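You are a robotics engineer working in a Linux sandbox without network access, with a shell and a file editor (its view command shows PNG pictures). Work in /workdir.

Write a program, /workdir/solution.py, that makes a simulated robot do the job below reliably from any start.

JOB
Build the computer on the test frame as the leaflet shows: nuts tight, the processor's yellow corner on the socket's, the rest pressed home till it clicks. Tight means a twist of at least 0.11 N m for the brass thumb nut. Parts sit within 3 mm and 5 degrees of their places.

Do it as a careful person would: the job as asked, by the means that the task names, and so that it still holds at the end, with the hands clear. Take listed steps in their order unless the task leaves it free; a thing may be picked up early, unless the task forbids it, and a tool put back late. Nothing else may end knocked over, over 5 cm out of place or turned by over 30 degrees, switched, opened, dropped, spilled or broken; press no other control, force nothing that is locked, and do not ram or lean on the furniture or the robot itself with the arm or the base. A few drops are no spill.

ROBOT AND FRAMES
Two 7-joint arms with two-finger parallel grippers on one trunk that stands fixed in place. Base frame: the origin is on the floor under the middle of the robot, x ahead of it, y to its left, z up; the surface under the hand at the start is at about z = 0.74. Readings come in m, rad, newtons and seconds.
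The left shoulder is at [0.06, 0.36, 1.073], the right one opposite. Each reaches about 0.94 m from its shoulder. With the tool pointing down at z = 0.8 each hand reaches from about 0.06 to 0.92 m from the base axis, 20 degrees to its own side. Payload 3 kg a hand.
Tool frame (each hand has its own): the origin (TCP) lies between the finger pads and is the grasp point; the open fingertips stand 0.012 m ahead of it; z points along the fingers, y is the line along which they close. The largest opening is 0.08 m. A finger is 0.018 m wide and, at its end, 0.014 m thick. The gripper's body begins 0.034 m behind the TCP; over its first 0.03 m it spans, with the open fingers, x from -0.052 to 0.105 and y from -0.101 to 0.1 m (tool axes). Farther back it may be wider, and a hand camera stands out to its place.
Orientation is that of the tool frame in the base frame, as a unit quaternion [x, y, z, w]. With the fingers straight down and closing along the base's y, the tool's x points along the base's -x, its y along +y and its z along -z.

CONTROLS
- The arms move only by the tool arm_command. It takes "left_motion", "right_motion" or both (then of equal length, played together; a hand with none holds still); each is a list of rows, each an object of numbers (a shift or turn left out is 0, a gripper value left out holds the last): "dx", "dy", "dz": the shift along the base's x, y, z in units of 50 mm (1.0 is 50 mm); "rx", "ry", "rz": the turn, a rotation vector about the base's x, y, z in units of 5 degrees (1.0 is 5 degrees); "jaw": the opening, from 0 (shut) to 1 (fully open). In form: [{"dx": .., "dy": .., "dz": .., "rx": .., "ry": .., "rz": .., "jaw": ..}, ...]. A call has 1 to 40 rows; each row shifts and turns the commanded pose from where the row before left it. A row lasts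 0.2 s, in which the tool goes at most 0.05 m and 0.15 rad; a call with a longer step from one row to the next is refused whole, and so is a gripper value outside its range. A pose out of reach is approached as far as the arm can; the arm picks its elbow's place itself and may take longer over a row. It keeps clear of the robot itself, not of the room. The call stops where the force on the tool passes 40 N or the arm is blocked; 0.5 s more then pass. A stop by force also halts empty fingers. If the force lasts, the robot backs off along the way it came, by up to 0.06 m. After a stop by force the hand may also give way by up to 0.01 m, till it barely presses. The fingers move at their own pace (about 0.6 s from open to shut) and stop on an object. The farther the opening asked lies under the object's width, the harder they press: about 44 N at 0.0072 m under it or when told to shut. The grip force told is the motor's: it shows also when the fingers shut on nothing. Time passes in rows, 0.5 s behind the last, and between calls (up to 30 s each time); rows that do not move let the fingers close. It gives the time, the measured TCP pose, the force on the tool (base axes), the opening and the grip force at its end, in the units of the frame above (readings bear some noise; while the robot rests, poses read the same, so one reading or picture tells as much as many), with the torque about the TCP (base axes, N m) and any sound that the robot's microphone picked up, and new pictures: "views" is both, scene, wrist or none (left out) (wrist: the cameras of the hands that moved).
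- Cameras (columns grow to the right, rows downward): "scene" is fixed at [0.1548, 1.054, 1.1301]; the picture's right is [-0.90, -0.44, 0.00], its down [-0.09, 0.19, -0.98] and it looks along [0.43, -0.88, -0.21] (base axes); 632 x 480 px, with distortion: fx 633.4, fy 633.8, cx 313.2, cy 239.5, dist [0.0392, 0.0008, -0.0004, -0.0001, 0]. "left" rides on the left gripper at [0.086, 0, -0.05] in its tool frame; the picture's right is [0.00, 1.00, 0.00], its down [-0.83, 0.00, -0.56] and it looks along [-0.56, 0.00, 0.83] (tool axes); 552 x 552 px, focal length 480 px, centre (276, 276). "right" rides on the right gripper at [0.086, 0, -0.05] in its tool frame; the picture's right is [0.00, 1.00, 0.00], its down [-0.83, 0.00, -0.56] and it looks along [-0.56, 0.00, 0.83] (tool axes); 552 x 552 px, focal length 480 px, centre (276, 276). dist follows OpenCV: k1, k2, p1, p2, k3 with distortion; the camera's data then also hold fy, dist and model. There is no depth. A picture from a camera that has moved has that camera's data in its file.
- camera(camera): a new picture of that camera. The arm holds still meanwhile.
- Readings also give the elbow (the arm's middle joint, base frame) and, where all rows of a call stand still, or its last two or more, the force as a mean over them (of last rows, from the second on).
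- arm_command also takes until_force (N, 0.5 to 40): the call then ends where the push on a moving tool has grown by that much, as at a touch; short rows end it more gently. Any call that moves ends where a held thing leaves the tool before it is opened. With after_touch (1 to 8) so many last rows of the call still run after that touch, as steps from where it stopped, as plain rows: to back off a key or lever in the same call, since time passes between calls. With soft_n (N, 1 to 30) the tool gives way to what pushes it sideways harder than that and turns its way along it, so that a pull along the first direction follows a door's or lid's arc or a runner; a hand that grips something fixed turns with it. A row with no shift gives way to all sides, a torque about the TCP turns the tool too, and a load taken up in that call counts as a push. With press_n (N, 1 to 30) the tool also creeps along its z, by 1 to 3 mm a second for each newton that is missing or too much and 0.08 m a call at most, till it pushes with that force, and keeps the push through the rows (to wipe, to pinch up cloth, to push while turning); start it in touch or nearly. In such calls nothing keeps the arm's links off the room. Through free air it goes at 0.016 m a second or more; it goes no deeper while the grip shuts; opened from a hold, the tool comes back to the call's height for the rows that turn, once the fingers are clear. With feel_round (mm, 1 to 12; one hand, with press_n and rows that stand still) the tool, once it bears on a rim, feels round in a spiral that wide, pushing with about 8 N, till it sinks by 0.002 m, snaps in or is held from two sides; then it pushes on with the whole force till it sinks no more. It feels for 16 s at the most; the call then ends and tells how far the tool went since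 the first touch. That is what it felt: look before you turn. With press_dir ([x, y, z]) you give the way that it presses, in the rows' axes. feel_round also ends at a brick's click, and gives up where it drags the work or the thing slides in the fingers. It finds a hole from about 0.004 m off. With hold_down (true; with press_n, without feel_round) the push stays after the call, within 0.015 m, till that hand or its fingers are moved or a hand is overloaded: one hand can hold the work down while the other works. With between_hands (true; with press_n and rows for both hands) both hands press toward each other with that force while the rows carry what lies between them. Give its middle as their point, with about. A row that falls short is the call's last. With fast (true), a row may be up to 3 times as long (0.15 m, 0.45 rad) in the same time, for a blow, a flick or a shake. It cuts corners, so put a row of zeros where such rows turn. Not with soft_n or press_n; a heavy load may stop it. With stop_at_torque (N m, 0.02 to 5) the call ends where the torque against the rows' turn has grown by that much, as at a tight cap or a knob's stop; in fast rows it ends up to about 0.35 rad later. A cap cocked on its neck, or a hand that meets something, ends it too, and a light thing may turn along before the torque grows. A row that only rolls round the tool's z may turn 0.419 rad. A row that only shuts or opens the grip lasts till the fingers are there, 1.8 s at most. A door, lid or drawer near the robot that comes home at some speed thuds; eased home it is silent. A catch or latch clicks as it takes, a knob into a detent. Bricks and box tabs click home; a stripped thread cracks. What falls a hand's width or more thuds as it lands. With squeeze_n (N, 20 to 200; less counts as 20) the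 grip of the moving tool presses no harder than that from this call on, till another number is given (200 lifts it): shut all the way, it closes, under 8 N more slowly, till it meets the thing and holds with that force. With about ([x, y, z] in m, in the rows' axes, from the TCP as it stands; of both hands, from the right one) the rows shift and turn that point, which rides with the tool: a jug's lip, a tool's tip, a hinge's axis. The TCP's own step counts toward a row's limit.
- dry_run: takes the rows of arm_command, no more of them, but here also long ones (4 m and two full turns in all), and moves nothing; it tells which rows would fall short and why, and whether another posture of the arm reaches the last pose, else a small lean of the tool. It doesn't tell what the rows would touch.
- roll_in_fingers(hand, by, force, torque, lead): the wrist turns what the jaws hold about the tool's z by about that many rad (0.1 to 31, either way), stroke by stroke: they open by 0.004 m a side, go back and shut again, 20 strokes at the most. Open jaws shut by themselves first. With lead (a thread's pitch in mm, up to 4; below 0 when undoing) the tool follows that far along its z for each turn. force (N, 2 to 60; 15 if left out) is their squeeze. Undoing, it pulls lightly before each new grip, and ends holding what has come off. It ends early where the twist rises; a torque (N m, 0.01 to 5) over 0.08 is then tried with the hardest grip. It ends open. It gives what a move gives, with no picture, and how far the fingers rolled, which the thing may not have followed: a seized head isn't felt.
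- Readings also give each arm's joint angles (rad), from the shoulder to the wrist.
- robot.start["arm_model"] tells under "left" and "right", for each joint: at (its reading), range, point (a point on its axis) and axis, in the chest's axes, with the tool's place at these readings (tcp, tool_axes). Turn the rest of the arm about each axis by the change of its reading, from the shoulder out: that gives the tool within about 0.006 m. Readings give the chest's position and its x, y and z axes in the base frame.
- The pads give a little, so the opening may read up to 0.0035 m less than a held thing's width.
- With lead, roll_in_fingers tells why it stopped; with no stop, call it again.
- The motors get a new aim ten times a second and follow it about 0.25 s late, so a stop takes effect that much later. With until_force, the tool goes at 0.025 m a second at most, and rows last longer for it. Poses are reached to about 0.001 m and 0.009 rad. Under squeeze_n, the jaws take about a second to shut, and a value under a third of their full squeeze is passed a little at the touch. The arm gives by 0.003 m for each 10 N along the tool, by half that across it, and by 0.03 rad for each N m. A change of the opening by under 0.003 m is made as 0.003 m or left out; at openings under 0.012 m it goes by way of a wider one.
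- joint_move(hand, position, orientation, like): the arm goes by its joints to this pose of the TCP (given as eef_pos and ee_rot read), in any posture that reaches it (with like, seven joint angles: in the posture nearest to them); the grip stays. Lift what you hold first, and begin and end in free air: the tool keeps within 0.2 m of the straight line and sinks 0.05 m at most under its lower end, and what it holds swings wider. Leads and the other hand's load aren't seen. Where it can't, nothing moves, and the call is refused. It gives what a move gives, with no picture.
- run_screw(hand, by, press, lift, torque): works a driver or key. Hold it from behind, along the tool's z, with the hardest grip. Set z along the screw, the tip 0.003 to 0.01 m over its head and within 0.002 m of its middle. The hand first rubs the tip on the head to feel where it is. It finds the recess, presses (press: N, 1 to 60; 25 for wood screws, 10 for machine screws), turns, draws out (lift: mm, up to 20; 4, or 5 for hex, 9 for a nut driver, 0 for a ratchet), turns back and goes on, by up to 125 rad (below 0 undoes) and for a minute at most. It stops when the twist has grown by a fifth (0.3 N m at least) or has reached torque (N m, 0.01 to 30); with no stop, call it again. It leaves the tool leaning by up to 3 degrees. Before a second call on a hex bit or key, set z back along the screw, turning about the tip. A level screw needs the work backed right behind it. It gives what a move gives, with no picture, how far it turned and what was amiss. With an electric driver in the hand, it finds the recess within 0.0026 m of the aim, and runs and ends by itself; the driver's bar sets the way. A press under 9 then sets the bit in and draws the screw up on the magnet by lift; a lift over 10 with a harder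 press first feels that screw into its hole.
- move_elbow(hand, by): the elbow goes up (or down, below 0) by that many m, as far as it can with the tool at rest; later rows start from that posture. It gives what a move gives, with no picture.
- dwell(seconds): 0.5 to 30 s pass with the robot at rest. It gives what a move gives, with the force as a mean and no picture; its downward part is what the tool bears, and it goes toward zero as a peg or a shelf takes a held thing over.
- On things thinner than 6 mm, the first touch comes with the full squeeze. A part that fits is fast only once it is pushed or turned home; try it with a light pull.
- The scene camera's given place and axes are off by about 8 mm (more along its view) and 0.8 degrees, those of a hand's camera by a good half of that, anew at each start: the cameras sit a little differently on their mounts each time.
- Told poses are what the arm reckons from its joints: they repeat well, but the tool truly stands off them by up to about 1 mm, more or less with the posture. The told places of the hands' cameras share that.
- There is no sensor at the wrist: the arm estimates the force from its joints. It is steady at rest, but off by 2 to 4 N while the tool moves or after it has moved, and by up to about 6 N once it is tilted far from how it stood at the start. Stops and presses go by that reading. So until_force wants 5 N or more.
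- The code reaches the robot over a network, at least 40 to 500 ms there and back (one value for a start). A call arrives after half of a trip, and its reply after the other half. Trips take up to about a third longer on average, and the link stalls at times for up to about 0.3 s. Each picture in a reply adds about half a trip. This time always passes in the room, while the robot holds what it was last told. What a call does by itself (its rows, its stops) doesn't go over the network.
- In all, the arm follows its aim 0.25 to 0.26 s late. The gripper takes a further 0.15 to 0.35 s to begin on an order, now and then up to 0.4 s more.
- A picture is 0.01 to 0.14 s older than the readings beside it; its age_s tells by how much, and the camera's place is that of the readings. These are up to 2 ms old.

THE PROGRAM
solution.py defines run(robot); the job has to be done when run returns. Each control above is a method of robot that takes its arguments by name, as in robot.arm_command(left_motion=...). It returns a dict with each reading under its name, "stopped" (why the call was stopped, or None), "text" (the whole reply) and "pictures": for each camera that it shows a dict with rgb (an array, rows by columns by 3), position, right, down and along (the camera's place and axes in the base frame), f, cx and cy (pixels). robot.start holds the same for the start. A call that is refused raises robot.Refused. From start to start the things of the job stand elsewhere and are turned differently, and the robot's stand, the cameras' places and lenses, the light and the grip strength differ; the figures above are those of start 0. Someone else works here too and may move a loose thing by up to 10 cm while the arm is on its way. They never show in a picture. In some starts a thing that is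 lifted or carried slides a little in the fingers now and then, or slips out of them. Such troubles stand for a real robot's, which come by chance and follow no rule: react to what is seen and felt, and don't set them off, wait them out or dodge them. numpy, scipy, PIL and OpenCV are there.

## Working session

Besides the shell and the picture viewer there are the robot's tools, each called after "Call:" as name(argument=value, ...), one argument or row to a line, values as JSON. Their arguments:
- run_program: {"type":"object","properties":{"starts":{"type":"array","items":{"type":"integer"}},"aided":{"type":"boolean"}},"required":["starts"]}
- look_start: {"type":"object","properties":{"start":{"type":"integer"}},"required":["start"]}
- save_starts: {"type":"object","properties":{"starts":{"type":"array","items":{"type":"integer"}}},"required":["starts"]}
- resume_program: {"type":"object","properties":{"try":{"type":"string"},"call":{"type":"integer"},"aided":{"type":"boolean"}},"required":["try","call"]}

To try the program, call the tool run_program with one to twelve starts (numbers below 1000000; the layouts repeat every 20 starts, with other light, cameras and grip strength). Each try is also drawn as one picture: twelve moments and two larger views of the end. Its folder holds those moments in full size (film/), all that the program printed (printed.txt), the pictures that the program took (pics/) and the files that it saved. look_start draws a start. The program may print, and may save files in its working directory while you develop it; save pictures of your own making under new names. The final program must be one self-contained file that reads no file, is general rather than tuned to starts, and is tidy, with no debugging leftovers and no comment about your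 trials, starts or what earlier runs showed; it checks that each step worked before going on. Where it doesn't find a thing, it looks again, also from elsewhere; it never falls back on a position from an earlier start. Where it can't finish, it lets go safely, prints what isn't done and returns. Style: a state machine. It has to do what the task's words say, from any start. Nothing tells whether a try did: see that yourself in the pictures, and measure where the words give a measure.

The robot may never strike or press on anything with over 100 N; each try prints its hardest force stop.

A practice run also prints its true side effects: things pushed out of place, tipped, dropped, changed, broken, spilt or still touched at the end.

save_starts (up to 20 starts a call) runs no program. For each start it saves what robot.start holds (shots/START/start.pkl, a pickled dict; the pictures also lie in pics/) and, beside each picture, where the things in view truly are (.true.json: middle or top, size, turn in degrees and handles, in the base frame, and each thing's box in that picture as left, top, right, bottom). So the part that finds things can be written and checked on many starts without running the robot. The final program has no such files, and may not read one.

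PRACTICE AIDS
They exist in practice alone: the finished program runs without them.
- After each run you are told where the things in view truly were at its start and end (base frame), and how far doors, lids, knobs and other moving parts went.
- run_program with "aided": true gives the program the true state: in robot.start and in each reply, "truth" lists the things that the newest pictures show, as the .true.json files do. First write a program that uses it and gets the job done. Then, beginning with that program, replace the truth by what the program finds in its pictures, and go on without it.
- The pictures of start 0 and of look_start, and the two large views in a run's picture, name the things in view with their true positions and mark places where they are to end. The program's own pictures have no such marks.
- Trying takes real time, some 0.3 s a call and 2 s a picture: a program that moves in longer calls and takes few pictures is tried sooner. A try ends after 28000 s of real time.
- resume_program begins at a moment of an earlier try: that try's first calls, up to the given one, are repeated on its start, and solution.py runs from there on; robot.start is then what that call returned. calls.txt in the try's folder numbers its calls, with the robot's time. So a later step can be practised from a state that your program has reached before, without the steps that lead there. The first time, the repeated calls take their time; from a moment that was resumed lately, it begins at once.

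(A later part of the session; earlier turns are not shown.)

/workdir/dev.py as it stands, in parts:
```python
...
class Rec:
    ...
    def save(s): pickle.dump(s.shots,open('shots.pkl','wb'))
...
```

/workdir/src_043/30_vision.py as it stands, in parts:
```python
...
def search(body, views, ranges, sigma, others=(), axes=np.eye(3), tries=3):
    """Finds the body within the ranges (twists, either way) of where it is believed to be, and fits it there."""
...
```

```bash
cd /workdir && grep -n "RESTING" src/*.py dev.py live.py t*.py | head; sed -i '/^RESTING = /d' src/*.py; cat src/*.py > solution.py && OMP_NUM_THREADS=1 python3 chk.py | grep -i rest; cp -r src src_045
```

```text
src/30_vision.py:7:RESTING = spread(30, 30, 0.5, 0.3, 0.3, 30)
```

Call:
run_program(
  starts=[1003,1006,1012,1017],
)

```text
start 1003: the program ran to its end; ended at 2611 s after 964 calls; force stops 0; side effects: none; picture: runs/045_start1003/film.png
truly, at the start (base frame, m): test frame middle [0.483, -0.066, 0.758], turned -78.0 degrees; mainboard middle [0.429, 0.279, 0.77], turned 166.0 degrees; processor middle [0.386, -0.349, 0.755], turned -91.0 degrees; brass thumb nut middle [0.596, 0.288, 0.752], turned -95.0 degrees; brass thumb nut middle [0.591, 0.234, 0.752], turned -95.0 degrees; brass thumb nut middle [0.586, 0.179, 0.752], turned -95.0 degrees; brass thumb nut middle [0.581, 0.124, 0.752], turned -95.0 degrees; processor heat sink middle [0.386, -0.424, 0.762], turned -91.0 degrees; processor fan middle [0.476, -0.426, 0.751], turned -91.0 degrees; copper chipset cooler middle [0.554, -0.257, 0.752], turned -91.0 degrees; yellow power module middle [0.472, -0.351, 0.761], turned -91.0 degrees; red memory module middle [0.424, -0.245, 0.761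], turned -91.0 degrees; red memory module middle [0.424, -0.285, 0.761], turned -91.0 degrees; purple graphics card middle [0.58, -0.388, 0.78], turned -91.0 degrees; black mainboard tray middle [0.49, 0.228, 0.746], turned -95.0 degrees; beige component tray middle [0.478, -0.341, 0.749], turned -91.0 degrees
truly, at the end (base frame, m): test frame middle [0.483, -0.065, 0.758], turned -78.0 degrees; mainboard middle [0.483, -0.064, 0.781], turned -78.0 degrees; processor middle [0.501, -0.04, 0.771], turned -79.0 degrees; brass thumb nut middle [0.543, 0.026, 0.774], turned -114.0 degrees; brass thumb nut middle [0.423, -0.156, 0.774], turned -107.0 degrees; brass thumb nut middle [0.392, -0.005, 0.774], turned -139.0 degrees; processor heat sink middle [0.501, -0.04, 0.792], turned -78.0 degrees; processor fan middle [0.501, -0.04, 0.812], turned -78.0 degrees; copper chipset cooler middle [0.444, -0.052, 0.775], turned 102.0 degrees; yellow power module middle [0.498, -0.138, 0.784], turned -78.0 degrees; red memory module middle [0.501, -0.091, 0.784], turned -78.0 degrees; red memory module middle [0.506, -0.114, 0.783], turned -78.0 degrees; purple graphics card middle [0.411, -0.075, 0.803], turned -78.0 degrees; black mainboard tray middle [0.49, 0.228, 0.746], turned -95.0 degrees; beige component tray middle [0.478, -0.341, 0.749], turned -91.0 degrees
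Fitted: mainboard.
Fitted: thumb nut.
Trouble in pick: the thumb nut is not where it was.
Fitted: thumb nut.
Fitted: thumb nut.
Fitted: thumb nut.
Fitted: processor.
Fitted: chipset cooler.
Fitted: heat sink.
Fitted: fan.
Fitted: power module.
Fitted: memory module.
Fitted: memory module.
Fitted: graphics card.
The computer is built.

start 1006: the program ran to its end; ended at 2580 s after 950 calls; force stops 1, the hardest at 40 N; side effects: none; picture: runs/045_start1006/film.png
truly, at the start (base frame, m): test frame middle [0.41, -0.159, 0.758], turned -82.0 degrees; mainboard middle [0.356, 0.126, 0.77], turned -98.0 degrees; processor middle [0.303, -0.481, 0.755], turned -92.0 degrees; brass thumb nut middle [0.498, 0.196, 0.752], turned -98.0 degrees; brass thumb nut middle [0.49, 0.141, 0.752], turned -98.0 degrees; brass thumb nut middle [0.482, 0.087, 0.752], turned -98.0 degrees; brass thumb nut middle [0.474, 0.033, 0.752], turned -98.0 degrees; processor heat sink middle [0.302, -0.556, 0.762], turned -92.0 degrees; processor fan middle [0.392, -0.559, 0.751], turned -92.0 degrees; copper chipset cooler middle [0.473, -0.392, 0.752], turned -92.0 degrees; yellow power module middle [0.418, -0.459, 0.75], turned 85.0 degrees; red memory module middle [0.343, -0.377, 0.761], turned -92.0 degrees; red memory module middle [0.342, -0.417, 0.761], turned -92.0 degrees; purple graphics card middle [0.496, -0.523, 0.78], turned -92.0 degrees; beige component tray middle [0.395, -0.474, 0.749], turned -92.0 degrees; black mainboard tray middle [0.389, 0.141, 0.746], turned -98.0 degrees
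truly, at the end (base frame, m): test frame middle [0.408, -0.159, 0.758], turned -83.0 degrees; mainboard middle [0.408, -0.158, 0.781], turned -83.0 degrees; brass thumb nut middle [0.34, -0.244, 0.774], turned -93.0 degrees; brass thumb nut middle [0.493, -0.226, 0.774], turned 167.0 degrees; brass thumb nut middle [0.322, -0.091, 0.774], turned -178.0 degrees; processor heat sink middle [0.428, -0.135, 0.792], turned -83.0 degrees; processor fan middle [0.428, -0.135, 0.812], turned -83.0 degrees; copper chipset cooler middle [0.37, -0.142, 0.775], turned 97.0 degrees; yellow power module middle [0.417, -0.232, 0.783], turned 97.0 degrees; red memory module middle [0.423, -0.186, 0.784], turned -83.0 degrees; red memory module middle [0.426, -0.209, 0.783], turned -83.0 degrees; purple graphics card middle [0.336, -0.163, 0.803], turned -83.0 degrees; beige component tray middle [0.395, -0.474, 0.749], turned -92.0 degrees; black mainboard tray middle [0.389, 0.141, 0.746], turned -98.0 degrees
Fitted: mainboard.
Fitted: thumb nut.
Fitted: thumb nut.
Fitted: thumb nut.
Fitted: thumb nut.
Fitted: processor.
Fitted: chipset cooler.
Fitted: heat sink.
Fitted: fan.
Fitted: power module.
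Fitted: memory module.
Fitted: memory module.
Trouble in insert: the right hand was stopped on its way.
Trouble in insert: the graphics card lies askew in the fingers.
Fitted: graphics card.
The computer is built.

start 1012: the program ran to its end; ended at 2713 s after 1013 calls; force stops 1, the hardest at 40 N; side effects: none; picture: runs/045_start1012/film.png
truly, at the start (base frame, m): test frame middle [0.458, -0.004, 0.758], turned -76.0 degrees; mainboard middle [0.413, 0.268, 0.77], turned -89.0 degrees; processor middle [0.349, -0.331, 0.755], turned -87.0 degrees; brass thumb nut middle [0.542, 0.36, 0.752], turned -89.0 degrees; brass thumb nut middle [0.543, 0.305, 0.752], turned -89.0 degrees; brass thumb nut middle [0.543, 0.25, 0.752], turned -89.0 degrees; brass thumb nut middle [0.544, 0.195, 0.752], turned -89.0 degrees; processor heat sink middle [0.353, -0.406, 0.762], turned -87.0 degrees; processor fan middle [0.443, -0.402, 0.751], turned -87.0 degrees; copper chipset cooler middle [0.51, -0.229, 0.752], turned -87.0 degrees; yellow power module middle [0.434, -0.327, 0.761], turned -87.0 degrees; red memory module middle [0.38, -0.224, 0.761], turned -87.0 degrees; red memory module middle [0.382, -0.264, 0.761], turned -87.0 degrees; purple graphics card middle [0.544, -0.357, 0.78], turned -87.0 degrees; computer leaflet middle [0.717, -0.037, 0.873], turned -92.0 degrees; black mainboard tray middle [0.443, 0.289, 0.746], turned -89.0 degrees
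truly, at the end (base frame, m): test frame middle [0.457, -0.003, 0.758], turned -76.0 degrees; mainboard middle [0.457, -0.003, 0.781], turned -76.0 degrees; brass thumb nut middle [0.401, -0.097, 0.774], turned 136.0 degrees; brass thumb nut middle [0.513, 0.09, 0.774], turned -134.0 degrees; brass thumb nut middle [0.364, 0.053, 0.774], turned -86.0 degrees; processor heat sink middle [0.473, 0.022, 0.792], turned -76.0 degrees; processor fan middle [0.473, 0.022, 0.812], turned -76.0 degrees; copper chipset cooler middle [0.417, 0.008, 0.775], turned 104.0 degrees; yellow power module middle [0.475, -0.075, 0.784], turned -76.0 degrees; red memory module middle [0.476, -0.029, 0.783], turned -76.0 degrees; red memory module middle [0.482, -0.051, 0.784], turned -76.0 degrees; purple graphics card middle [0.386, -0.017, 0.803], turned -76.0 degrees; beige component tray middle [0.439, -0.317, 0.749], turned -87.0 degrees; black mainboard tray middle [0.443, 0.289, 0.746], turned -89.0 degrees
Fitted: mainboard.
Fitted: thumb nut.
Fitted: thumb nut.
Fitted: thumb nut.
Trouble in pick: the thumb nut is not where it was.
Trouble in pick: the fingers did not get the thumb nut.
Fitted: thumb nut.
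Fitted: processor.
Fitted: chipset cooler.
Fitted: heat sink.
Fitted: fan.
Fitted: power module.
Fitted: memory module.
Fitted: memory module.
Fitted: graphics card.
The computer is built.

start 1017: the program ran to its end; ended at 2576 s after 923 calls; force stops 1, the hardest at 40 N; side effects: none; picture: runs/045_start1017/film.png
truly, at the start (base frame, m): test frame middle [0.457, -0.007, 0.758], turned -72.0 degrees; mainboard middle [0.479, 0.265, 0.77], turned -90.0 degrees; processor middle [0.397, -0.305, 0.755], turned -89.0 degrees; brass thumb nut middle [0.609, 0.355, 0.752], turned -90.0 degrees; brass thumb nut middle [0.609, 0.3, 0.752], turned -90.0 degrees; brass thumb nut middle [0.609, 0.245, 0.752], turned -90.0 degrees; brass thumb nut middle [0.609, 0.19, 0.752], turned -90.0 degrees; processor heat sink middle [0.4, -0.38, 0.762], turned -89.0 degrees; processor fan middle [0.49, -0.378, 0.751], turned -89.0 degrees; copper chipset cooler middle [0.56, -0.206, 0.752], turned -89.0 degrees; yellow power module middle [0.521, -0.329, 0.75], turned 95.0 degrees; red memory module middle [0.43, -0.199, 0.761], turned -89.0 degrees; red memory module middle [0.431, -0.239, 0.761], turned -89.0 degrees; purple graphics card middle [0.592, -0.336, 0.78], turned -89.0 degrees; black mainboard tray middle [0.509, 0.285, 0.746], turned -90.0 degrees; beige component tray middle [0.488, -0.293, 0.749], turned -89.0 degrees
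truly, at the end (base frame, m): test frame middle [0.457, -0.006, 0.758], turned -72.0 degrees; mainboard middle [0.456, -0.005, 0.781], turned -72.0 degrees; brass thumb nut middle [0.554, -0.055, 0.774], turned -130.0 degrees; brass thumb nut middle [0.506, 0.091, 0.774], turned -79.0 degrees; brass thumb nut middle [0.36, 0.043, 0.774], turned -79.0 degrees; processor heat sink middle [0.471, 0.021, 0.792], turned -72.0 degrees; processor fan middle [0.471, 0.021, 0.812], turned -72.0 degrees; copper chipset cooler middle [0.416, 0.003, 0.775], turned 108.0 degrees; yellow power module middle [0.48, -0.076, 0.783], turned 108.0 degrees; red memory module middle [0.477, -0.03, 0.783], turned -72.0 degrees; red memory module middle [0.485, -0.052, 0.784], turned -72.0 degrees; purple graphics card middle [0.386, -0.024, 0.803], turned -72.0 degrees; beige component tray middle [0.487, -0.293, 0.749], turned -89.0 degrees; black mainboard tray middle [0.509, 0.285, 0.746], turned -90.0 degrees
Fitted: mainboard.
Fitted: thumb nut.
Fitted: thumb nut.
Fitted: thumb nut.
Fitted: thumb nut.
Fitted: processor.
Fitted: chipset cooler.
Fitted: heat sink.
Fitted: fan.
Trouble in pick: the fingers met something on their way to the power module.
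Fitted: power module.
Trouble in inspect: the memory module sits askew.
Fitted: memory module.
Fitted: memory module.
Fitted: graphics card.
The computer is built.
```

```bash
cd /workdir && sed -n '/^class Kind/,$p' src/25_parts.py | head -120; for s in 1003 1006 1012 1017; do ls -la --time-style=full-iso runs/045_start$s | head -8; done
```

```text
class Kind:
    """A sort of thing. Lengths are in millimetres."""
    name: str
    shape: Shape
    toppled: Shape = None           # its shape when it does not stand, if more shows then
    support: float = FLOOR          # height over the table at which it usually stands
    poses: tuple = (np.eye(3),)     # the ways in which it can lie
    turns: int = 1                  # how often it looks the same in a full turn
    holds: tuple = ()
    seats: tuple = ()               # its places on the frame or the board
    rim: float = 0.0                # height over its seat at which it meets its socket
    fixing: State = State.CHOOSE    # what makes it fast
    top: tuple = (0, 0, 0)          # where to push it home

    @property
    def rests(self):
        return [resting(self.shape, rotation, self.support) for rotation in self.poses]

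    def tumbles(self, step):
        """All the ways in which it may come to lie, about so many degrees apart."""
        leans = range(0, 31 if self is BOARD else 181, step)
        counts = {lean: 1 if self is NUT else max(round(90 / step * np.sin(np.radians(lean))) * 4, 1) for lean in leans}
        return [turn("y", lean) @ turn("z", 360 * k / count) for lean, count in counts.items() for k in range(max(count // self.turns, 1))]

    @property
    def freedom(self):
        """How it can move in a fit, along its own axes."""
        return ROUND if self is NUT else FREE

    @cached_property
    def any_holds(self):
        return from_all_sides(self.toppled or self.shape, (0, 0.15, -0.15, 0.3, -0.3, 0.44, -0.44), (0, -20, 15, 30, 44))

    @cached_property
    def skew_holds(self):
        """Holds that do not meet the faces squarely: good enough to take it somewhere else."""
        return from_all_sides(self.toppled or self.shape, (0, 0.25, -0.25), (0, 25), list(product((0, 12, -12, 24, -24), (0, 20, -20)))[1:])

    @cached_property
    def giving_holds(self):
        """Holds from the side or from below, not far off its middle, that leave room for the other hand to take it from above."""
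        holds, middle = [], Body(self.shape, np.eye(4)).middle
        for hold in self.any_holds:
            lever = np.linalg.norm(apply(inverse(hold.pose), middle)[::2])
            if -0.4 < hold.pose[2, 2] < 0.9 and lever < 45 * MM:
                giver = Body(hand_shape(hold.width), hold.pose)
                cost = min(crowding(gaps(hand_shape(taker.width + 5 * MM).solids, taker.pose, giver, UP * 0.06))
                           for taker in self.holds if tilt(taker.pose) > 130)
                holds += [hold._replace(cost=hold.cost + cost + (lever / (28 * MM)) ** 2)] * int(cost < np.inf)
        return holds

    def shape_at(self, place):
        return self.toppled if self.toppled and tilt(place) > 40 else self.shape


class Thing(Body):
    def __init__(self, kind, place):
        super().__init__(kind.shape_at(place), place)
        self.kind, self.score = kind, 0.0


UPRIGHT, ON_SIDE = np.eye(3), turn("y", 90)
NUT_HOLD = 20.5 * MM
FRAME = Kind("test frame", frame_shape(), support=0, turns=4)
BOARD_TRAY = Kind("mainboard tray", board_tray_shape(), support=0, turns=4)
PARTS_TRAY = Kind("component tray", parts_tray_shape(), support=0, turns=4)
LEAFLET = Kind("leaflet", leaflet_shape(), support=0, poses=(turn("x", 61.7),))
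BOARD = Kind("mainboard", board_shape(), support=12.7, rim=12, seats=[offset(z=BOARD_SEAT)],
             holds=from_above([(-73.3, 0, 29)], {90: 24}))
NUT = Kind("thumb nut", nut_shape(), toppled_nut(), turns=8, rim=10.4, fixing=State.SCREW,
           seats=[offset(a * STUD_PITCH, b * STUD_PITCH) for a, b in CORNERS],
           holds=from_above([(0, 0, NUT_HOLD / MM)], {0: 16, 45: 16, 90: 16, 135: 16}) + from_above([(0, 0, 23.5)], {0: 16, 90: 16}, cost=0.5))
PROCESSOR = Kind("processor", processor_shape(), toppled_processor(), support=12.8, rim=2.3, seats=[offset(-20, 22, 3.15)],
                 holds=from_above([(0, 0, 12.4)], {0: 37.4}))
COOLER = Kind("chipset cooler", cooler_shape(), toppled_cooler(), turns=2, rim=2.3, fixing=State.PUSH, top=(0, 0, 15.8),
              seats=[offset(-20, -36, 2.1)], holds=from_above([(0, 0, 19)], {0: 22, 90: 27.9}, (0, 15, -15)))
SINK = Kind("heat sink", sink_shape(), toppled_sink(), turns=4, rim=5.9, fixing=State.PUSH, top=(0, 0, 29.7),
            seats=[offset(-20, 22, 8.7)], holds=from_above([(0, 0, 26)], {0: 54.6, 90: 54.6}))
FAN = Kind("fan", fan_shape(), toppled_fan(), turns=4, rim=5.7, fixing=State.PUSH, top=(0, 0, 15),
           seats=[offset(-20, 22, 38.4)], holds=from_above([(0, 0, 16), (0, 0, 21), (0, 0, 22.5)], {0: 50, 90: 50}, (0, 15, -15)))
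POWER = Kind("power module", power_shape(), toppled_power(), poses=(UPRIGHT, ON_SIDE), turns=2, rim=9.5, fixing=State.PUSH,
             top=(0, 0, 33.7), seats=[offset(75, 0, 0.5)],
             holds=from_above([(0, 0, 33)], {90: 11.4})
             + from_side([(17, 0, 8.3), (22, 0, 8.3), (13, 0, 8.3), (17, 0, 11), (22, 0, 11), (13, 0, 11)], {0: 51.5})
             + from_side([(16.85, y, z) for z in (8.3, 11) for y in (0, 12, -12)], {90: 33.7}))
MEMORY = Kind("memory module", memory_shape(), toppled_memory(), support=10.5, rim=5.8, fixing=State.PUSH, top=(0, 0, 32.7),
              seats=[offset(31, 12, 1), offset(53, 12, 1)],
              holds=from_above([(0, y, 31) for y in (0, 27, -30, 32)], {90: 5.6})
              + from_above([(0, y, 35) for y in (0, 27, -30, 32)] + [(0, -47, 31)], {90: 5.6}, cost=0.4))
CARD = Kind("graphics card", card_shape(), toppled_card(), rim=5.8, fixing=State.PUSH, top=(-1.6, 6.1, 66.7),
            seats=[offset(-2.7, -72.2, 0.6)], holds=from_above([(x, -0.2, 60) for x in (0, 15, -15, 32, -32)], {0: 17}))
TRAYS = (BOARD_TRAY, PARTS_TRAY)
FURNITURE = (FRAME, *TRAYS, LEAFLET)
SLOTTED = (MEMORY, CARD)
PARTS = (BOARD, NUT, PROCESSOR, COOLER, SINK, FAN, POWER, MEMORY, CARD)
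total 1636
drwxr-xr-x  4 agent agent    4096 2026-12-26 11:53:27.184535522 +0000 .
drwxr-xr-x 91 agent agent    4096 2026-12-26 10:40:31.960732008 +0000 ..
-rw-r--r--  1 agent agent   23960 1970-01-01 00:00:00.000000000 +0000 calls.txt
drwxr-xr-x  2 agent agent    4096 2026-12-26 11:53:27.060535527 +0000 film
-rw-r--r--  1 agent agent 1497457 1970-01-01 00:00:00.000000000 +0000 film.png
drwxr-xr-x  2 agent agent   20480 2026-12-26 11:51:09.011047745 +0000 pics
-rw-r--r--  1 agent agent     336 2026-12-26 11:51:21.260541177 +0000 printed.txt
total 1676
drwxr-xr-x  4 agent agent    4096 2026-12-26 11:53:01.292536685 +0000 .
drwxr-xr-x 91 agent agent    4096 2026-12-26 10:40:31.960732008 +0000 ..
-rw-r--r--  1 agent agent   23566 1970-01-01 00:00:00.000000000 +0000 calls.txt
drwxr-xr-x  2 agent agent    4096 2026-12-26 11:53:01.208536688 +0000 film
-rw-r--r--  1 agent agent 1537267 1970-01-01 00:00:00.000000000 +0000 film.png
drwxr-xr-x  2 agent agent   20480 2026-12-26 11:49:57.642524250 +0000 pics
-rw-r--r--  1 agent agent     406 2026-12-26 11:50:10.224544367 +0000 printed.txt
total 1584
drwxr-xr-x  4 agent agent    4096 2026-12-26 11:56:34.560527107 +0000 .
drwxr-xr-x 91 agent agent    4096 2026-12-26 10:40:31.960732008 +0000 ..
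-rw-r--r--  1 agent agent   25265 1970-01-01 00:00:00.000000000 +0000 calls.txt
drwxr-xr-x  2 agent agent    4096 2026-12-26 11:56:34.416527114 +0000 film
-rw-r--r--  1 agent agent 1442446 1970-01-01 00:00:00.000000000 +0000 film.png
drwxr-xr-x  2 agent agent   20480 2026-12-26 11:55:02.532864870 +0000 pics
-rw-r--r--  1 agent agent     392 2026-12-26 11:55:18.492530523 +0000 printed.txt
total 1568
drwxr-xr-x  4 agent agent    4096 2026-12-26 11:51:11.448541618 +0000 .
drwxr-xr-x 91 agent agent    4096 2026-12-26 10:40:31.960732008 +0000 ..
-rw-r--r--  1 agent agent   22938 1970-01-01 00:00:00.000000000 +0000 calls.txt
drwxr-xr-x  2 agent agent    4096 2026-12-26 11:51:11.340541622 +0000 film
-rw-r--r--  1 agent agent 1430704 1970-01-01 00:00:00.000000000 +0000 film.png
drwxr-xr-x  2 agent agent   20480 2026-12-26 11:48:25.611594308 +0000 pics
-rw-r--r--  1 agent agent     411 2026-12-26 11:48:33.996548689 +0000 printed.txt
```

View /workdir/runs/045_start1006/film.png

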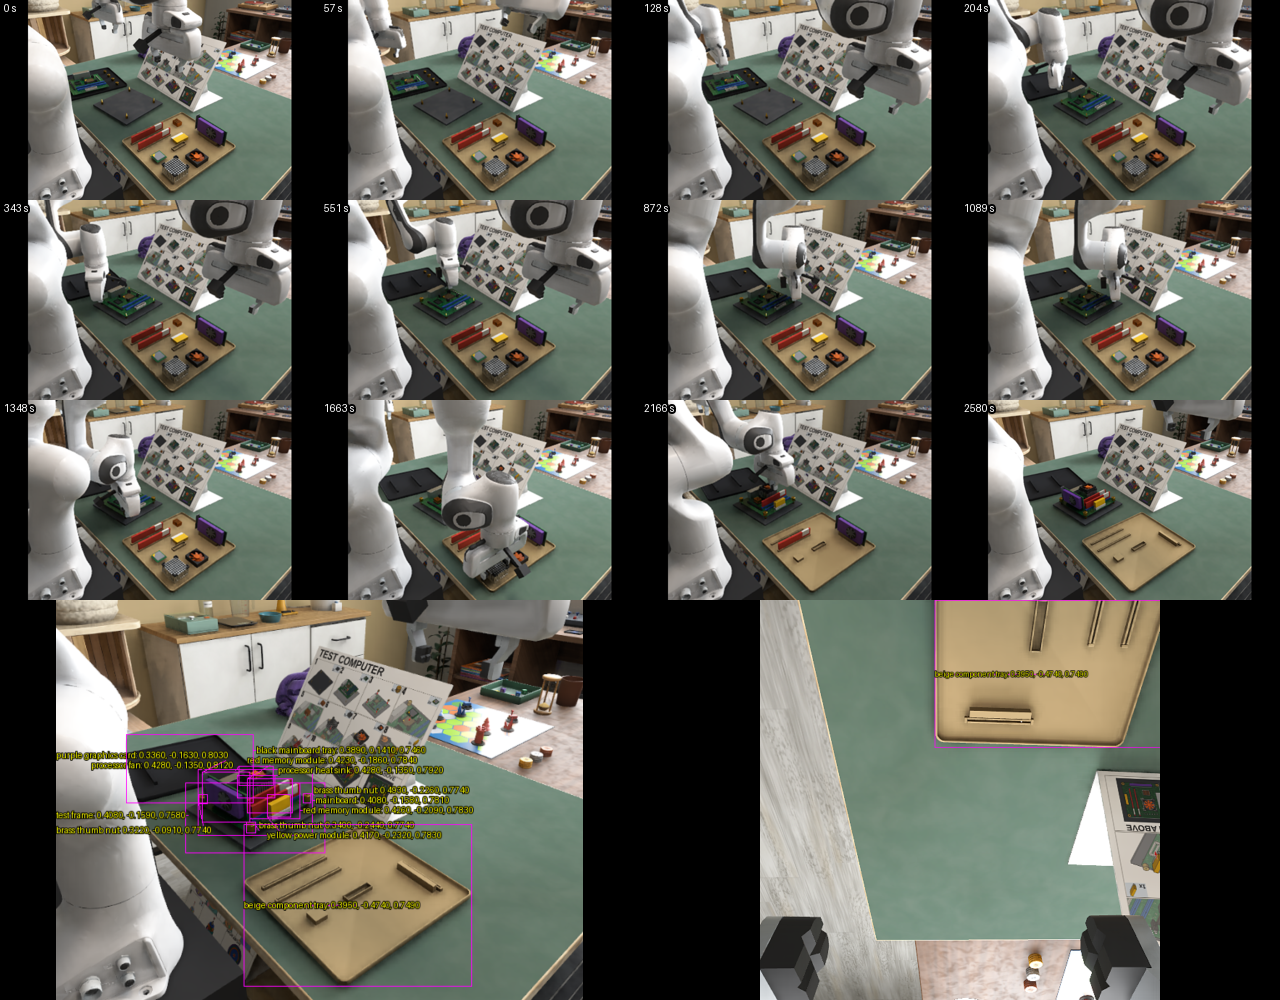

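```bash
cd /workdir/runs && head -5 045_start1006/calls.txt; for s in 1003 1006 1012 1017; do echo == $s; grep -niE "stop|force|thud|refus" 045_start$s/calls.txt | head -12; done; tail -75 045_start1006/calls.txt | tr '\n' ';' | cut -c1-2500; ls 045_start1006/pics | tail -60 | tr '\n' ' '
```

```text
1 1.6 s arm_command
2 4.3 s arm_command
3 5.2 s arm_command
4 9.2 s arm_command
5 10.9 s arm_command
== 1003
== 1006
== 1012
== 1017
876 2369.2 s arm_command;877 2372.0 s arm_command;878 2372.9 s arm_command;879 2406.8 s arm_command;880 2407.8 s arm_command;881 2409.0 s arm_command;882 2411.4 s arm_command;883 2412.3 s arm_command;884 2415.1 s arm_command;885 2416.0 s arm_command;886 2449.3 s arm_command;887 2451.8 s joint_move;888 2452.9 s arm_command;889 2456.4 s arm_command;890 2457.2 s arm_command;891 2458.4 s arm_command;892 2460.7 s arm_command;893 2461.6 s arm_command;894 2467.3 s arm_command;895 2470.6 s arm_command;896 2477.0 s arm_command;897 2477.8 s arm_command;898 2480.4 s arm_command;899 2481.3 s arm_command;900 2482.9 s arm_command;901 2483.9 s arm_command;902 2486.2 s arm_command;903 2488.0 s arm_command;904 2488.8 s arm_command;905 2491.0 s arm_command;906 2496.1 s arm_command;907 2500.2 s arm_command;908 2501.1 s arm_command;909 2503.0 s arm_command;910 2509.3 s arm_command;911 2510.2 s arm_command;912 2513.6 s arm_command;913 2514.5 s arm_command;914 2515.9 s arm_command;915 2518.2 s arm_command;916 2519.2 s arm_command;917 2520.3 s arm_command;918 2521.3 s arm_command;919 2522.6 s arm_command;920 2523.5 s arm_command;921 2524.9 s arm_command;922 2526.5 s arm_command;923 2528.4 s arm_command;924 2529.5 s arm_command;925 2531.9 s joint_move;926 2534.6 s arm_command;927 2538.8 s arm_command;928 2539.7 s arm_command;929 2542.3 s arm_command;930 2543.2 s arm_command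;931 2544.9 s arm_command;932 2546.0 s arm_command;933 2547.1 s arm_command;934 2548.1 s arm_command;935 2549.2 s arm_command;936 2550.3 s arm_command;937 2551.3 s arm_command;938 2552.4 s arm_command;939 2553.4 s arm_command;940 2556.5 s arm_command;941 2559.6 s arm_command;942 2561.2 s arm_command;943 2562.9 s arm_command;944 2564.0 s arm_command;945 2566.9 s arm_command;946 2567.8 s arm_command;947 2571.2 s arm_command;948 2572.1 s arm_command;949 2577.7 s arm_command;950 2580.2 s arm_command;
872_right.json 872_right.png 888_right.json 888_right.png 890_right.json 890_right.png 903_right.json 903_right.png 906_right.json 906_right.png 910_right.json 910_right.png 912_right.json 912_right.png 914_right.json 914_right.png 916_right.json 916_right.png 918_right.json 918_right.png 922_right.json 922_right.png 925_right.json 925_right.png 930_right.json 930_right.png 940_left.json 940_left.png 942_left.json 942_left.png 944_left.json 944_left.png 946_left.json 946_left.png 949_left.json 949_left.png 952_left.json 952_left.png 954_left.json 954_left.png 959_left.json 959_left.png 962_left.json 962_left.png 966_right.json 966_right.png 968_right.json 968_right.png 973_right.json 973_right.png 977_right.json 977_right.png 980_left.json 980_left.png 982_left.json 982_left.png 989_left.json 989_left.png 998_left.json 998_left.png 
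```

```bash
cd /workdir/runs && python3 - <<'EOF'
import glob,json,re
from PIL import Image, ImageDraw
fs=sorted(glob.glob('045_start1006/pics/*.png'),key=lambda f:int(re.search(r'/(\d+)_',f)[1]))
fs=[f for f in fs if 888<=int(re.search(r'/(\d+)_',f)[1])]
print(len(fs)); print(open(fs[0].replace('.png','.json')).read()[:600])
W=7; S=260
im=Image.new('RGB',(W*S,((len(fs)+W-1)//W)*S))
for i,f in enumerate(fs):
    p=Image.open(f).convert('RGB').resize((S,S)); ImageDraw.Draw(p).text((3,3),f.split('/')[-1],fill=(255,255,0)); im.paste(p,((i%W)*S,(i//W)*S))
im.save('/workdir/m1006.png')
EOF
```

```text
32
{"position": [0.5152, -0.1533, 0.9249], "right": [0.1164, -0.9932, -0.0008], "down": [-0.819, -0.0964, 0.5657], "along": [-0.562, -0.0651, -0.8245], "f": 480.0, "cx": 276.0, "cy": 276.0, "age_s": 0.092}
```

View /workdir/m1006.png

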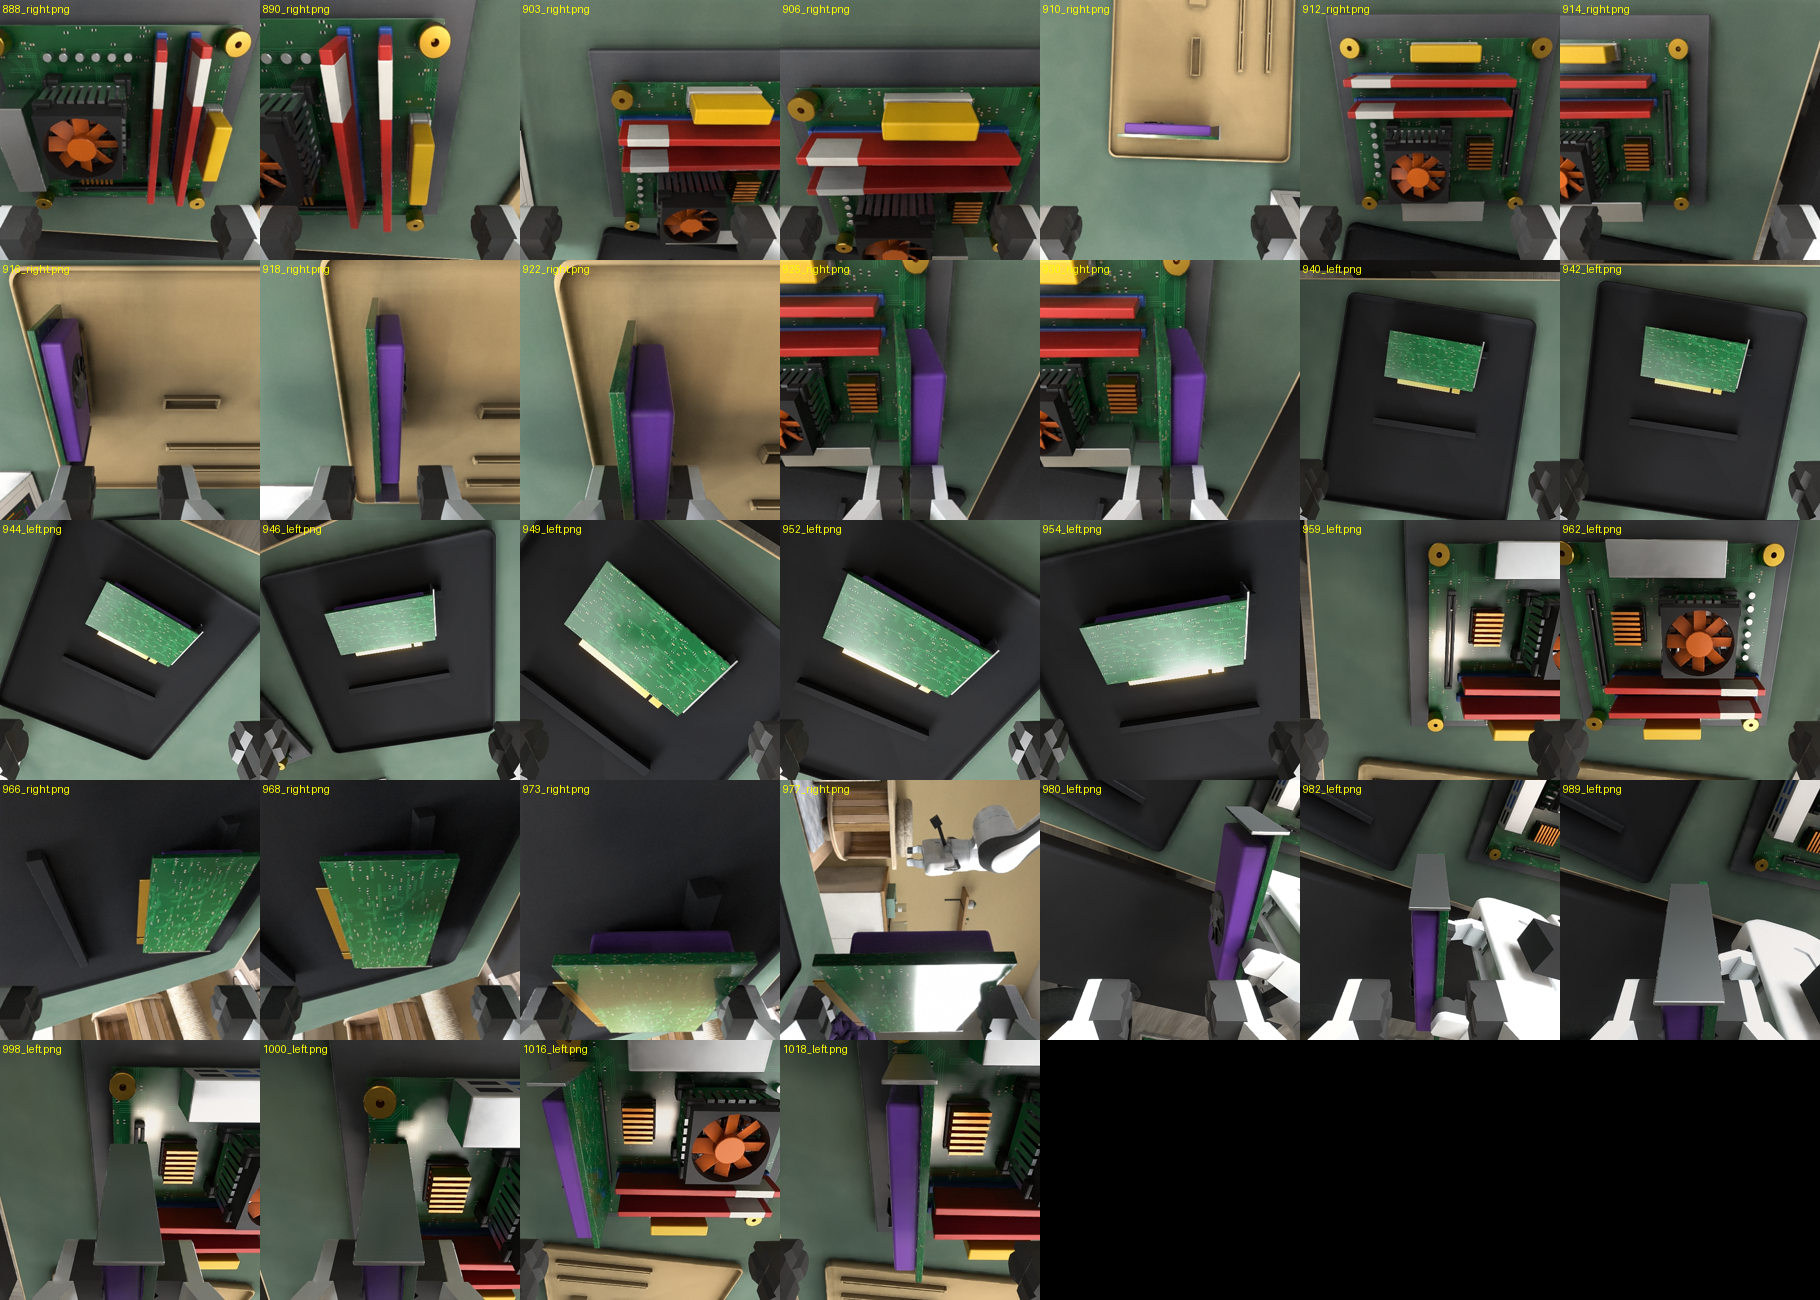

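Call:
run_program(
  starts=[1020,1027,1034,1049],
)

```text
start 1020: the program ran to its end; ended at 2426 s after 918 calls; force stops 0; side effects: none; picture: runs/046_start1020/film.png
truly, at the start (base frame, m): test frame middle [0.691, -0.006, 0.758], turned -180.0 degrees; mainboard middle [0.622, 0.233, 0.77], turned -88.0 degrees; processor middle [0.548, -0.305, 0.755], turned -92.0 degrees; brass thumb nut middle [0.749, 0.327, 0.752], turned -88.0 degrees; brass thumb nut middle [0.751, 0.272, 0.752], turned -88.0 degrees; brass thumb nut middle [0.753, 0.217, 0.752], turned -88.0 degrees; brass thumb nut middle [0.755, 0.162, 0.752], turned -88.0 degrees; processor heat sink middle [0.546, -0.38, 0.762], turned -92.0 degrees; processor fan middle [0.636, -0.383, 0.751], turned -92.0 degrees; copper chipset cooler middle [0.717, -0.216, 0.752], turned -92.0 degrees; yellow power module middle [0.634, -0.308, 0.761], turned -92.0 degrees; red memory module middle [0.587, -0.201, 0.761], turned -92.0 degrees; red memory module middle [0.586, -0.241, 0.761], turned -92.0 degrees; purple graphics card middle [0.74, -0.347, 0.78], turned -92.0 degrees; black mainboard tray middle [0.651, 0.254, 0.746], turned -88.0 degrees; beige component tray middle [0.639, -0.298, 0.749], turned -92.0 degrees
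truly, at the end (base frame, m): test frame middle [0.689, -0.006, 0.758], turned 180.0 degrees; mainboard middle [0.689, -0.006, 0.781], turned -90.0 degrees; brass thumb nut middle [0.612, -0.083, 0.774], turned -87.0 degrees; brass thumb nut middle [0.766, 0.07, 0.774], turned -133.0 degrees; brass thumb nut middle [0.612, 0.071, 0.774], turned -95.0 degrees; processor heat sink middle [0.711, 0.014, 0.792], turned -90.0 degrees; processor fan middle [0.711, 0.014, 0.812], turned -90.0 degrees; copper chipset cooler middle [0.653, 0.014, 0.775], turned 90.0 degrees; yellow power module middle [0.689, -0.081, 0.783], turned -90.0 degrees; red memory module middle [0.701, -0.036, 0.783], turned -90.0 degrees; red memory module middle [0.701, -0.059, 0.783], turned -90.0 degrees; purple graphics card middle [0.616, -0.003, 0.803], turned -90.0 degrees; beige component tray middle [0.639, -0.298, 0.749], turned -92.0 degrees
Fitted: mainboard.
Fitted: thumb nut.
Fitted: thumb nut.
Fitted: thumb nut.
Fitted: thumb nut.
Fitted: processor.
Fitted: chipset cooler.
Fitted: heat sink.
Fitted: fan.
Trouble in inspect: the power module is not where it was.
Fitted: power module.
Fitted: memory module.
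Fitted: memory module.
Fitted: graphics card.
The computer is built.

start 1027: the program ran to its end; ended at 4302 s after 1319 calls; force stops 1, the hardest at 40 N; side effects: none; picture: runs/046_start1027/film.png
truly, at the start (base frame, m): test frame middle [0.468, -0.014, 0.758], turned -109.0 degrees; mainboard middle [0.417, 0.289, 0.77], turned -111.0 degrees; processor middle [0.354, -0.305, 0.755], turned -90.0 degrees; brass thumb nut middle [0.554, 0.363, 0.752], turned -89.0 degrees; brass thumb nut middle [0.555, 0.308, 0.752], turned -89.0 degrees; brass thumb nut middle [0.557, 0.253, 0.752], turned -89.0 degrees; brass thumb nut middle [0.558, 0.198, 0.752], turned -89.0 degrees; processor heat sink middle [0.355, -0.38, 0.762], turned -90.0 degrees; processor fan middle [0.445, -0.38, 0.751], turned -90.0 degrees; copper chipset cooler middle [0.52, -0.21, 0.752], turned -90.0 degrees; yellow power module middle [0.414, -0.275, 0.75], turned 81.0 degrees; red memory module middle [0.39, -0.2, 0.761], turned -90.0 degrees; red memory module middle [0.39, -0.24, 0.761], turned -90.0 degrees; purple graphics card middle [0.548, -0.34, 0.78], turned -90.0 degrees; beige component tray middle [0.445, -0.295, 0.749], turned -90.0 degrees; black mainboard tray middle [0.456, 0.291, 0.746], turned -89.0 degrees
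truly, at the end (base frame, m): test frame middle [0.468, -0.013, 0.758], turned -109.0 degrees; mainboard middle [0.468, -0.013, 0.781], turned -109.0 degrees; brass thumb nut middle [0.37, -0.061, 0.774], turned -113.0 degrees; brass thumb nut middle [0.516, -0.111, 0.774], turned -128.0 degrees; brass thumb nut middle [0.565, 0.035, 0.774], turned -128.0 degrees; processor heat sink middle [0.495, -0.001, 0.792], turned -109.0 degrees; processor fan middle [0.495, -0.001, 0.812], turned -109.0 degrees; copper chipset cooler middle [0.44, 0.017, 0.775], turned -109.0 degrees; yellow power module middle [0.444, -0.084, 0.784], turned 72.0 degrees; red memory module middle [0.47, -0.046, 0.783], turned -109.0 degrees; red memory module middle [0.463, -0.067, 0.784], turned -109.0 degrees; purple graphics card middle [0.401, 0.014, 0.803], turned -109.0 degrees; black mainboard tray middle [0.456, 0.29, 0.746], turned -88.0 degrees; beige component tray middle [0.445, -0.295, 0.749], turned -90.0 degrees
Fitted: mainboard.
Fitted: thumb nut.
Fitted: thumb nut.
Fitted: thumb nut.
Fitted: thumb nut.
Trouble in insert: the right hand was stopped on its way.
Trouble in insert: the left hand was stopped on its way.
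Trouble in insert: the right hand was stopped on its way.
Trouble in inspect: the processor's yellow corner is not on the socket's.
Fitted: processor.
Fitted: chipset cooler.
Fitted: heat sink.
Trouble in pick: the fan is not where it was.
Fitted: fan.
Fitted: power module.
Fitted: memory module.
Fitted: memory module.
Fitted: graphics card.
The computer is built.

start 1034: the program ran to its end; ended at 2688 s after 962 calls; force stops 1, the hardest at 40 N; side effects: none; picture: runs/046_start1034/film.png
truly, at the start (base frame, m): test frame middle [0.391, -0.12, 0.758], turned 172.0 degrees; mainboard middle [0.329, 0.149, 0.77], turned -137.0 degrees; processor middle [0.309, -0.404, 0.755], turned -89.0 degrees; brass thumb nut middle [0.487, 0.266, 0.752], turned -87.0 degrees; brass thumb nut middle [0.49, 0.212, 0.752], turned -87.0 degrees; brass thumb nut middle [0.493, 0.157, 0.752], turned -87.0 degrees; brass thumb nut middle [0.497, 0.102, 0.752], turned -87.0 degrees; processor heat sink middle [0.312, -0.479, 0.762], turned -89.0 degrees; processor fan middle [0.402, -0.478, 0.751], turned -89.0 degrees; copper chipset cooler middle [0.474, -0.306, 0.752], turned -89.0 degrees; yellow power module middle [0.395, -0.403, 0.761], turned -89.0 degrees; red memory module middle [0.343, -0.299, 0.761], turned -89.0 degrees; red memory module middle [0.344, -0.339, 0.761], turned -89.0 degrees; purple graphics card middle [0.504, -0.436, 0.78], turned -89.0 degrees; computer leaflet middle [0.672, -0.1, 0.873], turned -91.0 degrees; beige component tray middle [0.4, -0.393, 0.749], turned -89.0 degrees
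truly, at the end (base frame, m): test frame middle [0.39, -0.12, 0.758], turned 171.0 degrees; mainboard middle [0.39, -0.119, 0.781], turned -99.0 degrees; brass thumb nut middle [0.302, -0.184, 0.774], turned -113.0 degrees; brass thumb nut middle [0.455, -0.207, 0.774], turned -118.0 degrees; brass thumb nut middle [0.478, -0.055, 0.774], turned -106.0 degrees; brass thumb nut middle [0.326, -0.032, 0.774], turned -105.0 degrees; processor heat sink middle [0.415, -0.103, 0.792], turned -99.0 degrees; processor fan middle [0.415, -0.103, 0.812], turned -99.0 degrees; copper chipset cooler middle [0.358, -0.094, 0.775], turned 81.0 degrees; yellow power module middle [0.378, -0.193, 0.784], turned -99.0 degrees; red memory module middle [0.397, -0.152, 0.783], turned -99.0 degrees; red memory module middle [0.394, -0.173, 0.783], turned -99.0 degrees; purple graphics card middle [0.319, -0.104, 0.803], turned -99.0 degrees; black mainboard tray middle [0.391, 0.191, 0.746], turned -87.0 degrees; beige component tray middle [0.4, -0.393, 0.749], turned -89.0 degrees
Fitted: mainboard.
Fitted: thumb nut.
Fitted: thumb nut.
Fitted: thumb nut.
Fitted: thumb nut.
Fitted: processor.
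Fitted: chipset cooler.
Fitted: heat sink.
Fitted: fan.
Fitted: power module.
Trouble in inspect: the memory module is not where it was.
Fitted: memory module.
Fitted: memory module.
Fitted: graphics card.
The computer is built.

start 1049: the program ran to its end; ended at 2873 s after 923 calls; force stops 0; side effects: none; picture: runs/046_start1049/film.png
truly, at the start (base frame, m): test frame middle [0.443, -0.018, 0.758], turned 77.0 degrees; mainboard middle [0.39, 0.306, 0.77], turned 157.0 degrees; processor middle [0.362, -0.307, 0.755], turned -89.0 degrees; brass thumb nut middle [0.554, 0.359, 0.752], turned -93.0 degrees; brass thumb nut middle [0.551, 0.304, 0.752], turned -93.0 degrees; brass thumb nut middle [0.549, 0.249, 0.752], turned -93.0 degrees; brass thumb nut middle [0.546, 0.194, 0.752], turned -93.0 degrees; processor heat sink middle [0.364, -0.382, 0.762], turned -89.0 degrees; processor fan middle [0.454, -0.381, 0.751], turned -89.0 degrees; copper chipset cooler middle [0.527, -0.21, 0.752], turned -89.0 degrees; yellow power module middle [0.448, -0.306, 0.761], turned -89.0 degrees; red memory module middle [0.397, -0.202, 0.761], turned -89.0 degrees; red memory module middle [0.398, -0.242, 0.761], turned -89.0 degrees; purple graphics card middle [0.557, -0.34, 0.78], turned -89.0 degrees; computer leaflet middle [0.732, -0.016, 0.873], turned -89.0 degrees; beige component tray middle [0.453, -0.296, 0.749], turned -89.0 degrees
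truly, at the end (base frame, m): test frame middle [0.441, -0.016, 0.758], turned 77.0 degrees; mainboard middle [0.442, -0.015, 0.781], turned -103.0 degrees; brass thumb nut middle [0.349, -0.073, 0.774], turned -150.0 degrees; brass thumb nut middle [0.534, 0.042, 0.774], turned -129.0 degrees; brass thumb nut middle [0.384, 0.077, 0.774], turned -133.0 degrees; processor heat sink middle [0.468, -0.001, 0.792], turned -103.0 degrees; processor fan middle [0.468, -0.001, 0.812], turned -103.0 degrees; copper chipset cooler middle [0.411, 0.012, 0.775], turned 77.0 degrees; yellow power module middle [0.425, -0.088, 0.783], turned -103.0 degrees; red memory module middle [0.447, -0.047, 0.783], turned -103.0 degrees; red memory module middle [0.442, -0.07, 0.784], turned -103.0 degrees; purple graphics card middle [0.372, 0.005, 0.803], turned -104.0 degrees; black mainboard tray middle [0.451, 0.293, 0.746], turned -93.0 degrees; beige component tray middle [0.453, -0.296, 0.749], turned -89.0 degrees
Fitted: mainboard.
Trouble in screw: the thumb nut does not get tight.
Fitted: thumb nut.
Fitted: thumb nut.
Fitted: thumb nut.
Fitted: thumb nut.
Fitted: processor.
Fitted: chipset cooler.
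Fitted: heat sink.
Fitted: fan.
Fitted: power module.
Fitted: memory module.
Fitted: memory module.
Fitted: graphics card.
The computer is built.
```

```bash
cd /workdir/runs && for s in 1027 1049; do echo == $s; wc -l 046_start$s/calls.txt; done; python3 - <<'EOF'
import glob,json,re
from PIL import Image, ImageDraw
for s in (1027,1049):
    L=open(f'046_start{s}/calls.txt').read().splitlines()
    rolls=[int(l.split()[0]) for l in L if 'roll' in l]
    groups=[]
    for r in rolls:
        if groups and r-groups[-1][-1]<6: groups[-1].append(r)
        else: groups.append([r])
    print(s,[(g[0],g[-1],len(g)) for g in groups])
num=lambda f:int(re.search(r'/(\d+)_\w+\.png',f)[1])
fs=sorted(glob.glob('046_start1027/pics/*.png'),key=num)
print(len(fs),[num(f) for f in fs])
EOF
```

```text
== 1027
1319 046_start1027/calls.txt
== 1049
923 046_start1049/calls.txt
1027 [(104, 184, 41), (229, 279, 26), (330, 406, 39), (449, 485, 19)]
1049 [(120, 190, 36), (207, 217, 6), (273, 295, 12), (352, 394, 22), (451, 501, 26)]
301 [0, 0, 0, 3, 9, 13, 17, 20, 24, 27, 29, 32, 36, 38, 41, 45, 49, 55, 58, 60, 63, 66, 68, 73, 77, 79, 88, 90, 94, 96, 100, 102, 104, 109, 113, 115, 124, 126, 234, 236, 239, 242, 245, 247, 249, 255, 258, 260, 270, 272, 336, 338, 342, 344, 348, 350, 352, 356, 359, 361, 378, 380, 471, 473, 476, 478, 481, 483, 485, 489, 493, 495, 504, 506, 553, 555, 559, 562, 565, 567, 569, 572, 575, 578, 581, 583, 585, 587, 589, 593, 599, 601, 603, 606, 609, 612, 614, 619, 622, 626, 640, 642, 644, 646, 649, 652, 655, 658, 660, 662, 664, 668, 674, 676, 678, 681, 683, 686, 689, 693, 696, 700, 714, 716, 718, 720, 723, 726, 728, 731, 733, 737, 749, 751, 753, 756, 758, 761, 763, 767, 770, 774, 776, 780, 787, 789, 791, 794, 796, 799, 801, 804, 806, 810, 820, 822, 824, 827, 829, 832, 835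, 838, 840, 843, 846, 850, 854, 858, 861, 865, 872, 874, 889, 891, 894, 896, 898, 901, 903, 906, 909, 913, 916, 920, 931, 933, 935, 938, 940, 943, 945, 948, 951, 953, 955, 959, 962, 964, 973, 975, 978, 980, 982, 984, 987, 990, 993, 997, 999, 1003, 1006, 1008, 1015, 1017, 1033, 1035, 1038, 1041, 1043, 1045, 1048, 1053, 1056, 1058, 1065, 1067, 1083, 1085, 1089, 1091, 1094, 1096, 1098, 1101, 1103, 1105, 1107, 1109, 1112, 1114, 1118, 1121, 1123, 1125, 1129, 1132, 1134, 1149, 1151, 1168, 1170, 1174, 1176, 1179, 1184, 1186, 1191, 1195, 1198, 1200, 1204, 1211, 1213, 1229, 1231, 1245, 1247, 1251, 1253, 1255, 1257, 1259, 1264, 1267, 1269, 1285, 1287, 1300, 1302, 1305, 1307, 1309, 1311, 1313, 1317, 1320, 1322, 1339, 1341, 1353, 1355, 1358, 1360, 1362, 1364, 1366, 1370, 1373, 1375, 1391, 1393]
```

```bash
cd /workdir/runs && python3 - <<'EOF'
import glob,json,re
from PIL import Image, ImageDraw
num=lambda f:int(re.search(r'/(\d+)_\w+\.png',f)[1])
fs=sorted(glob.glob('046_start1027/pics/*.png'),key=num)
fs=[f for f in fs if 553<=num(f)<=1017]
sel=[f for f in fs if num(f) in (575,578,581,583,585,589,593,599,601,612,622,626,640,652,668,674,689,700,714,737,749,780,787,810,820,850,854,861,865,872,874,889,891,916,920,931,959,962,964,973,975,997,1003,1008,1015,1017)]
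W=8; S=235
im=Image.new('RGB',(W*S,((len(sel)+W-1)//W)*S))
for i,f in enumerate(sel):
    p=Image.open(f).convert('RGB').resize((S,S)); ImageDraw.Draw(p).text((3,3),f.split('/')[-1],fill=(255,255,0)); im.paste(p,((i%W)*S,(i//W)*S))
im.save('/workdir/m1027.png')
EOF
```

```text
(no output)
```

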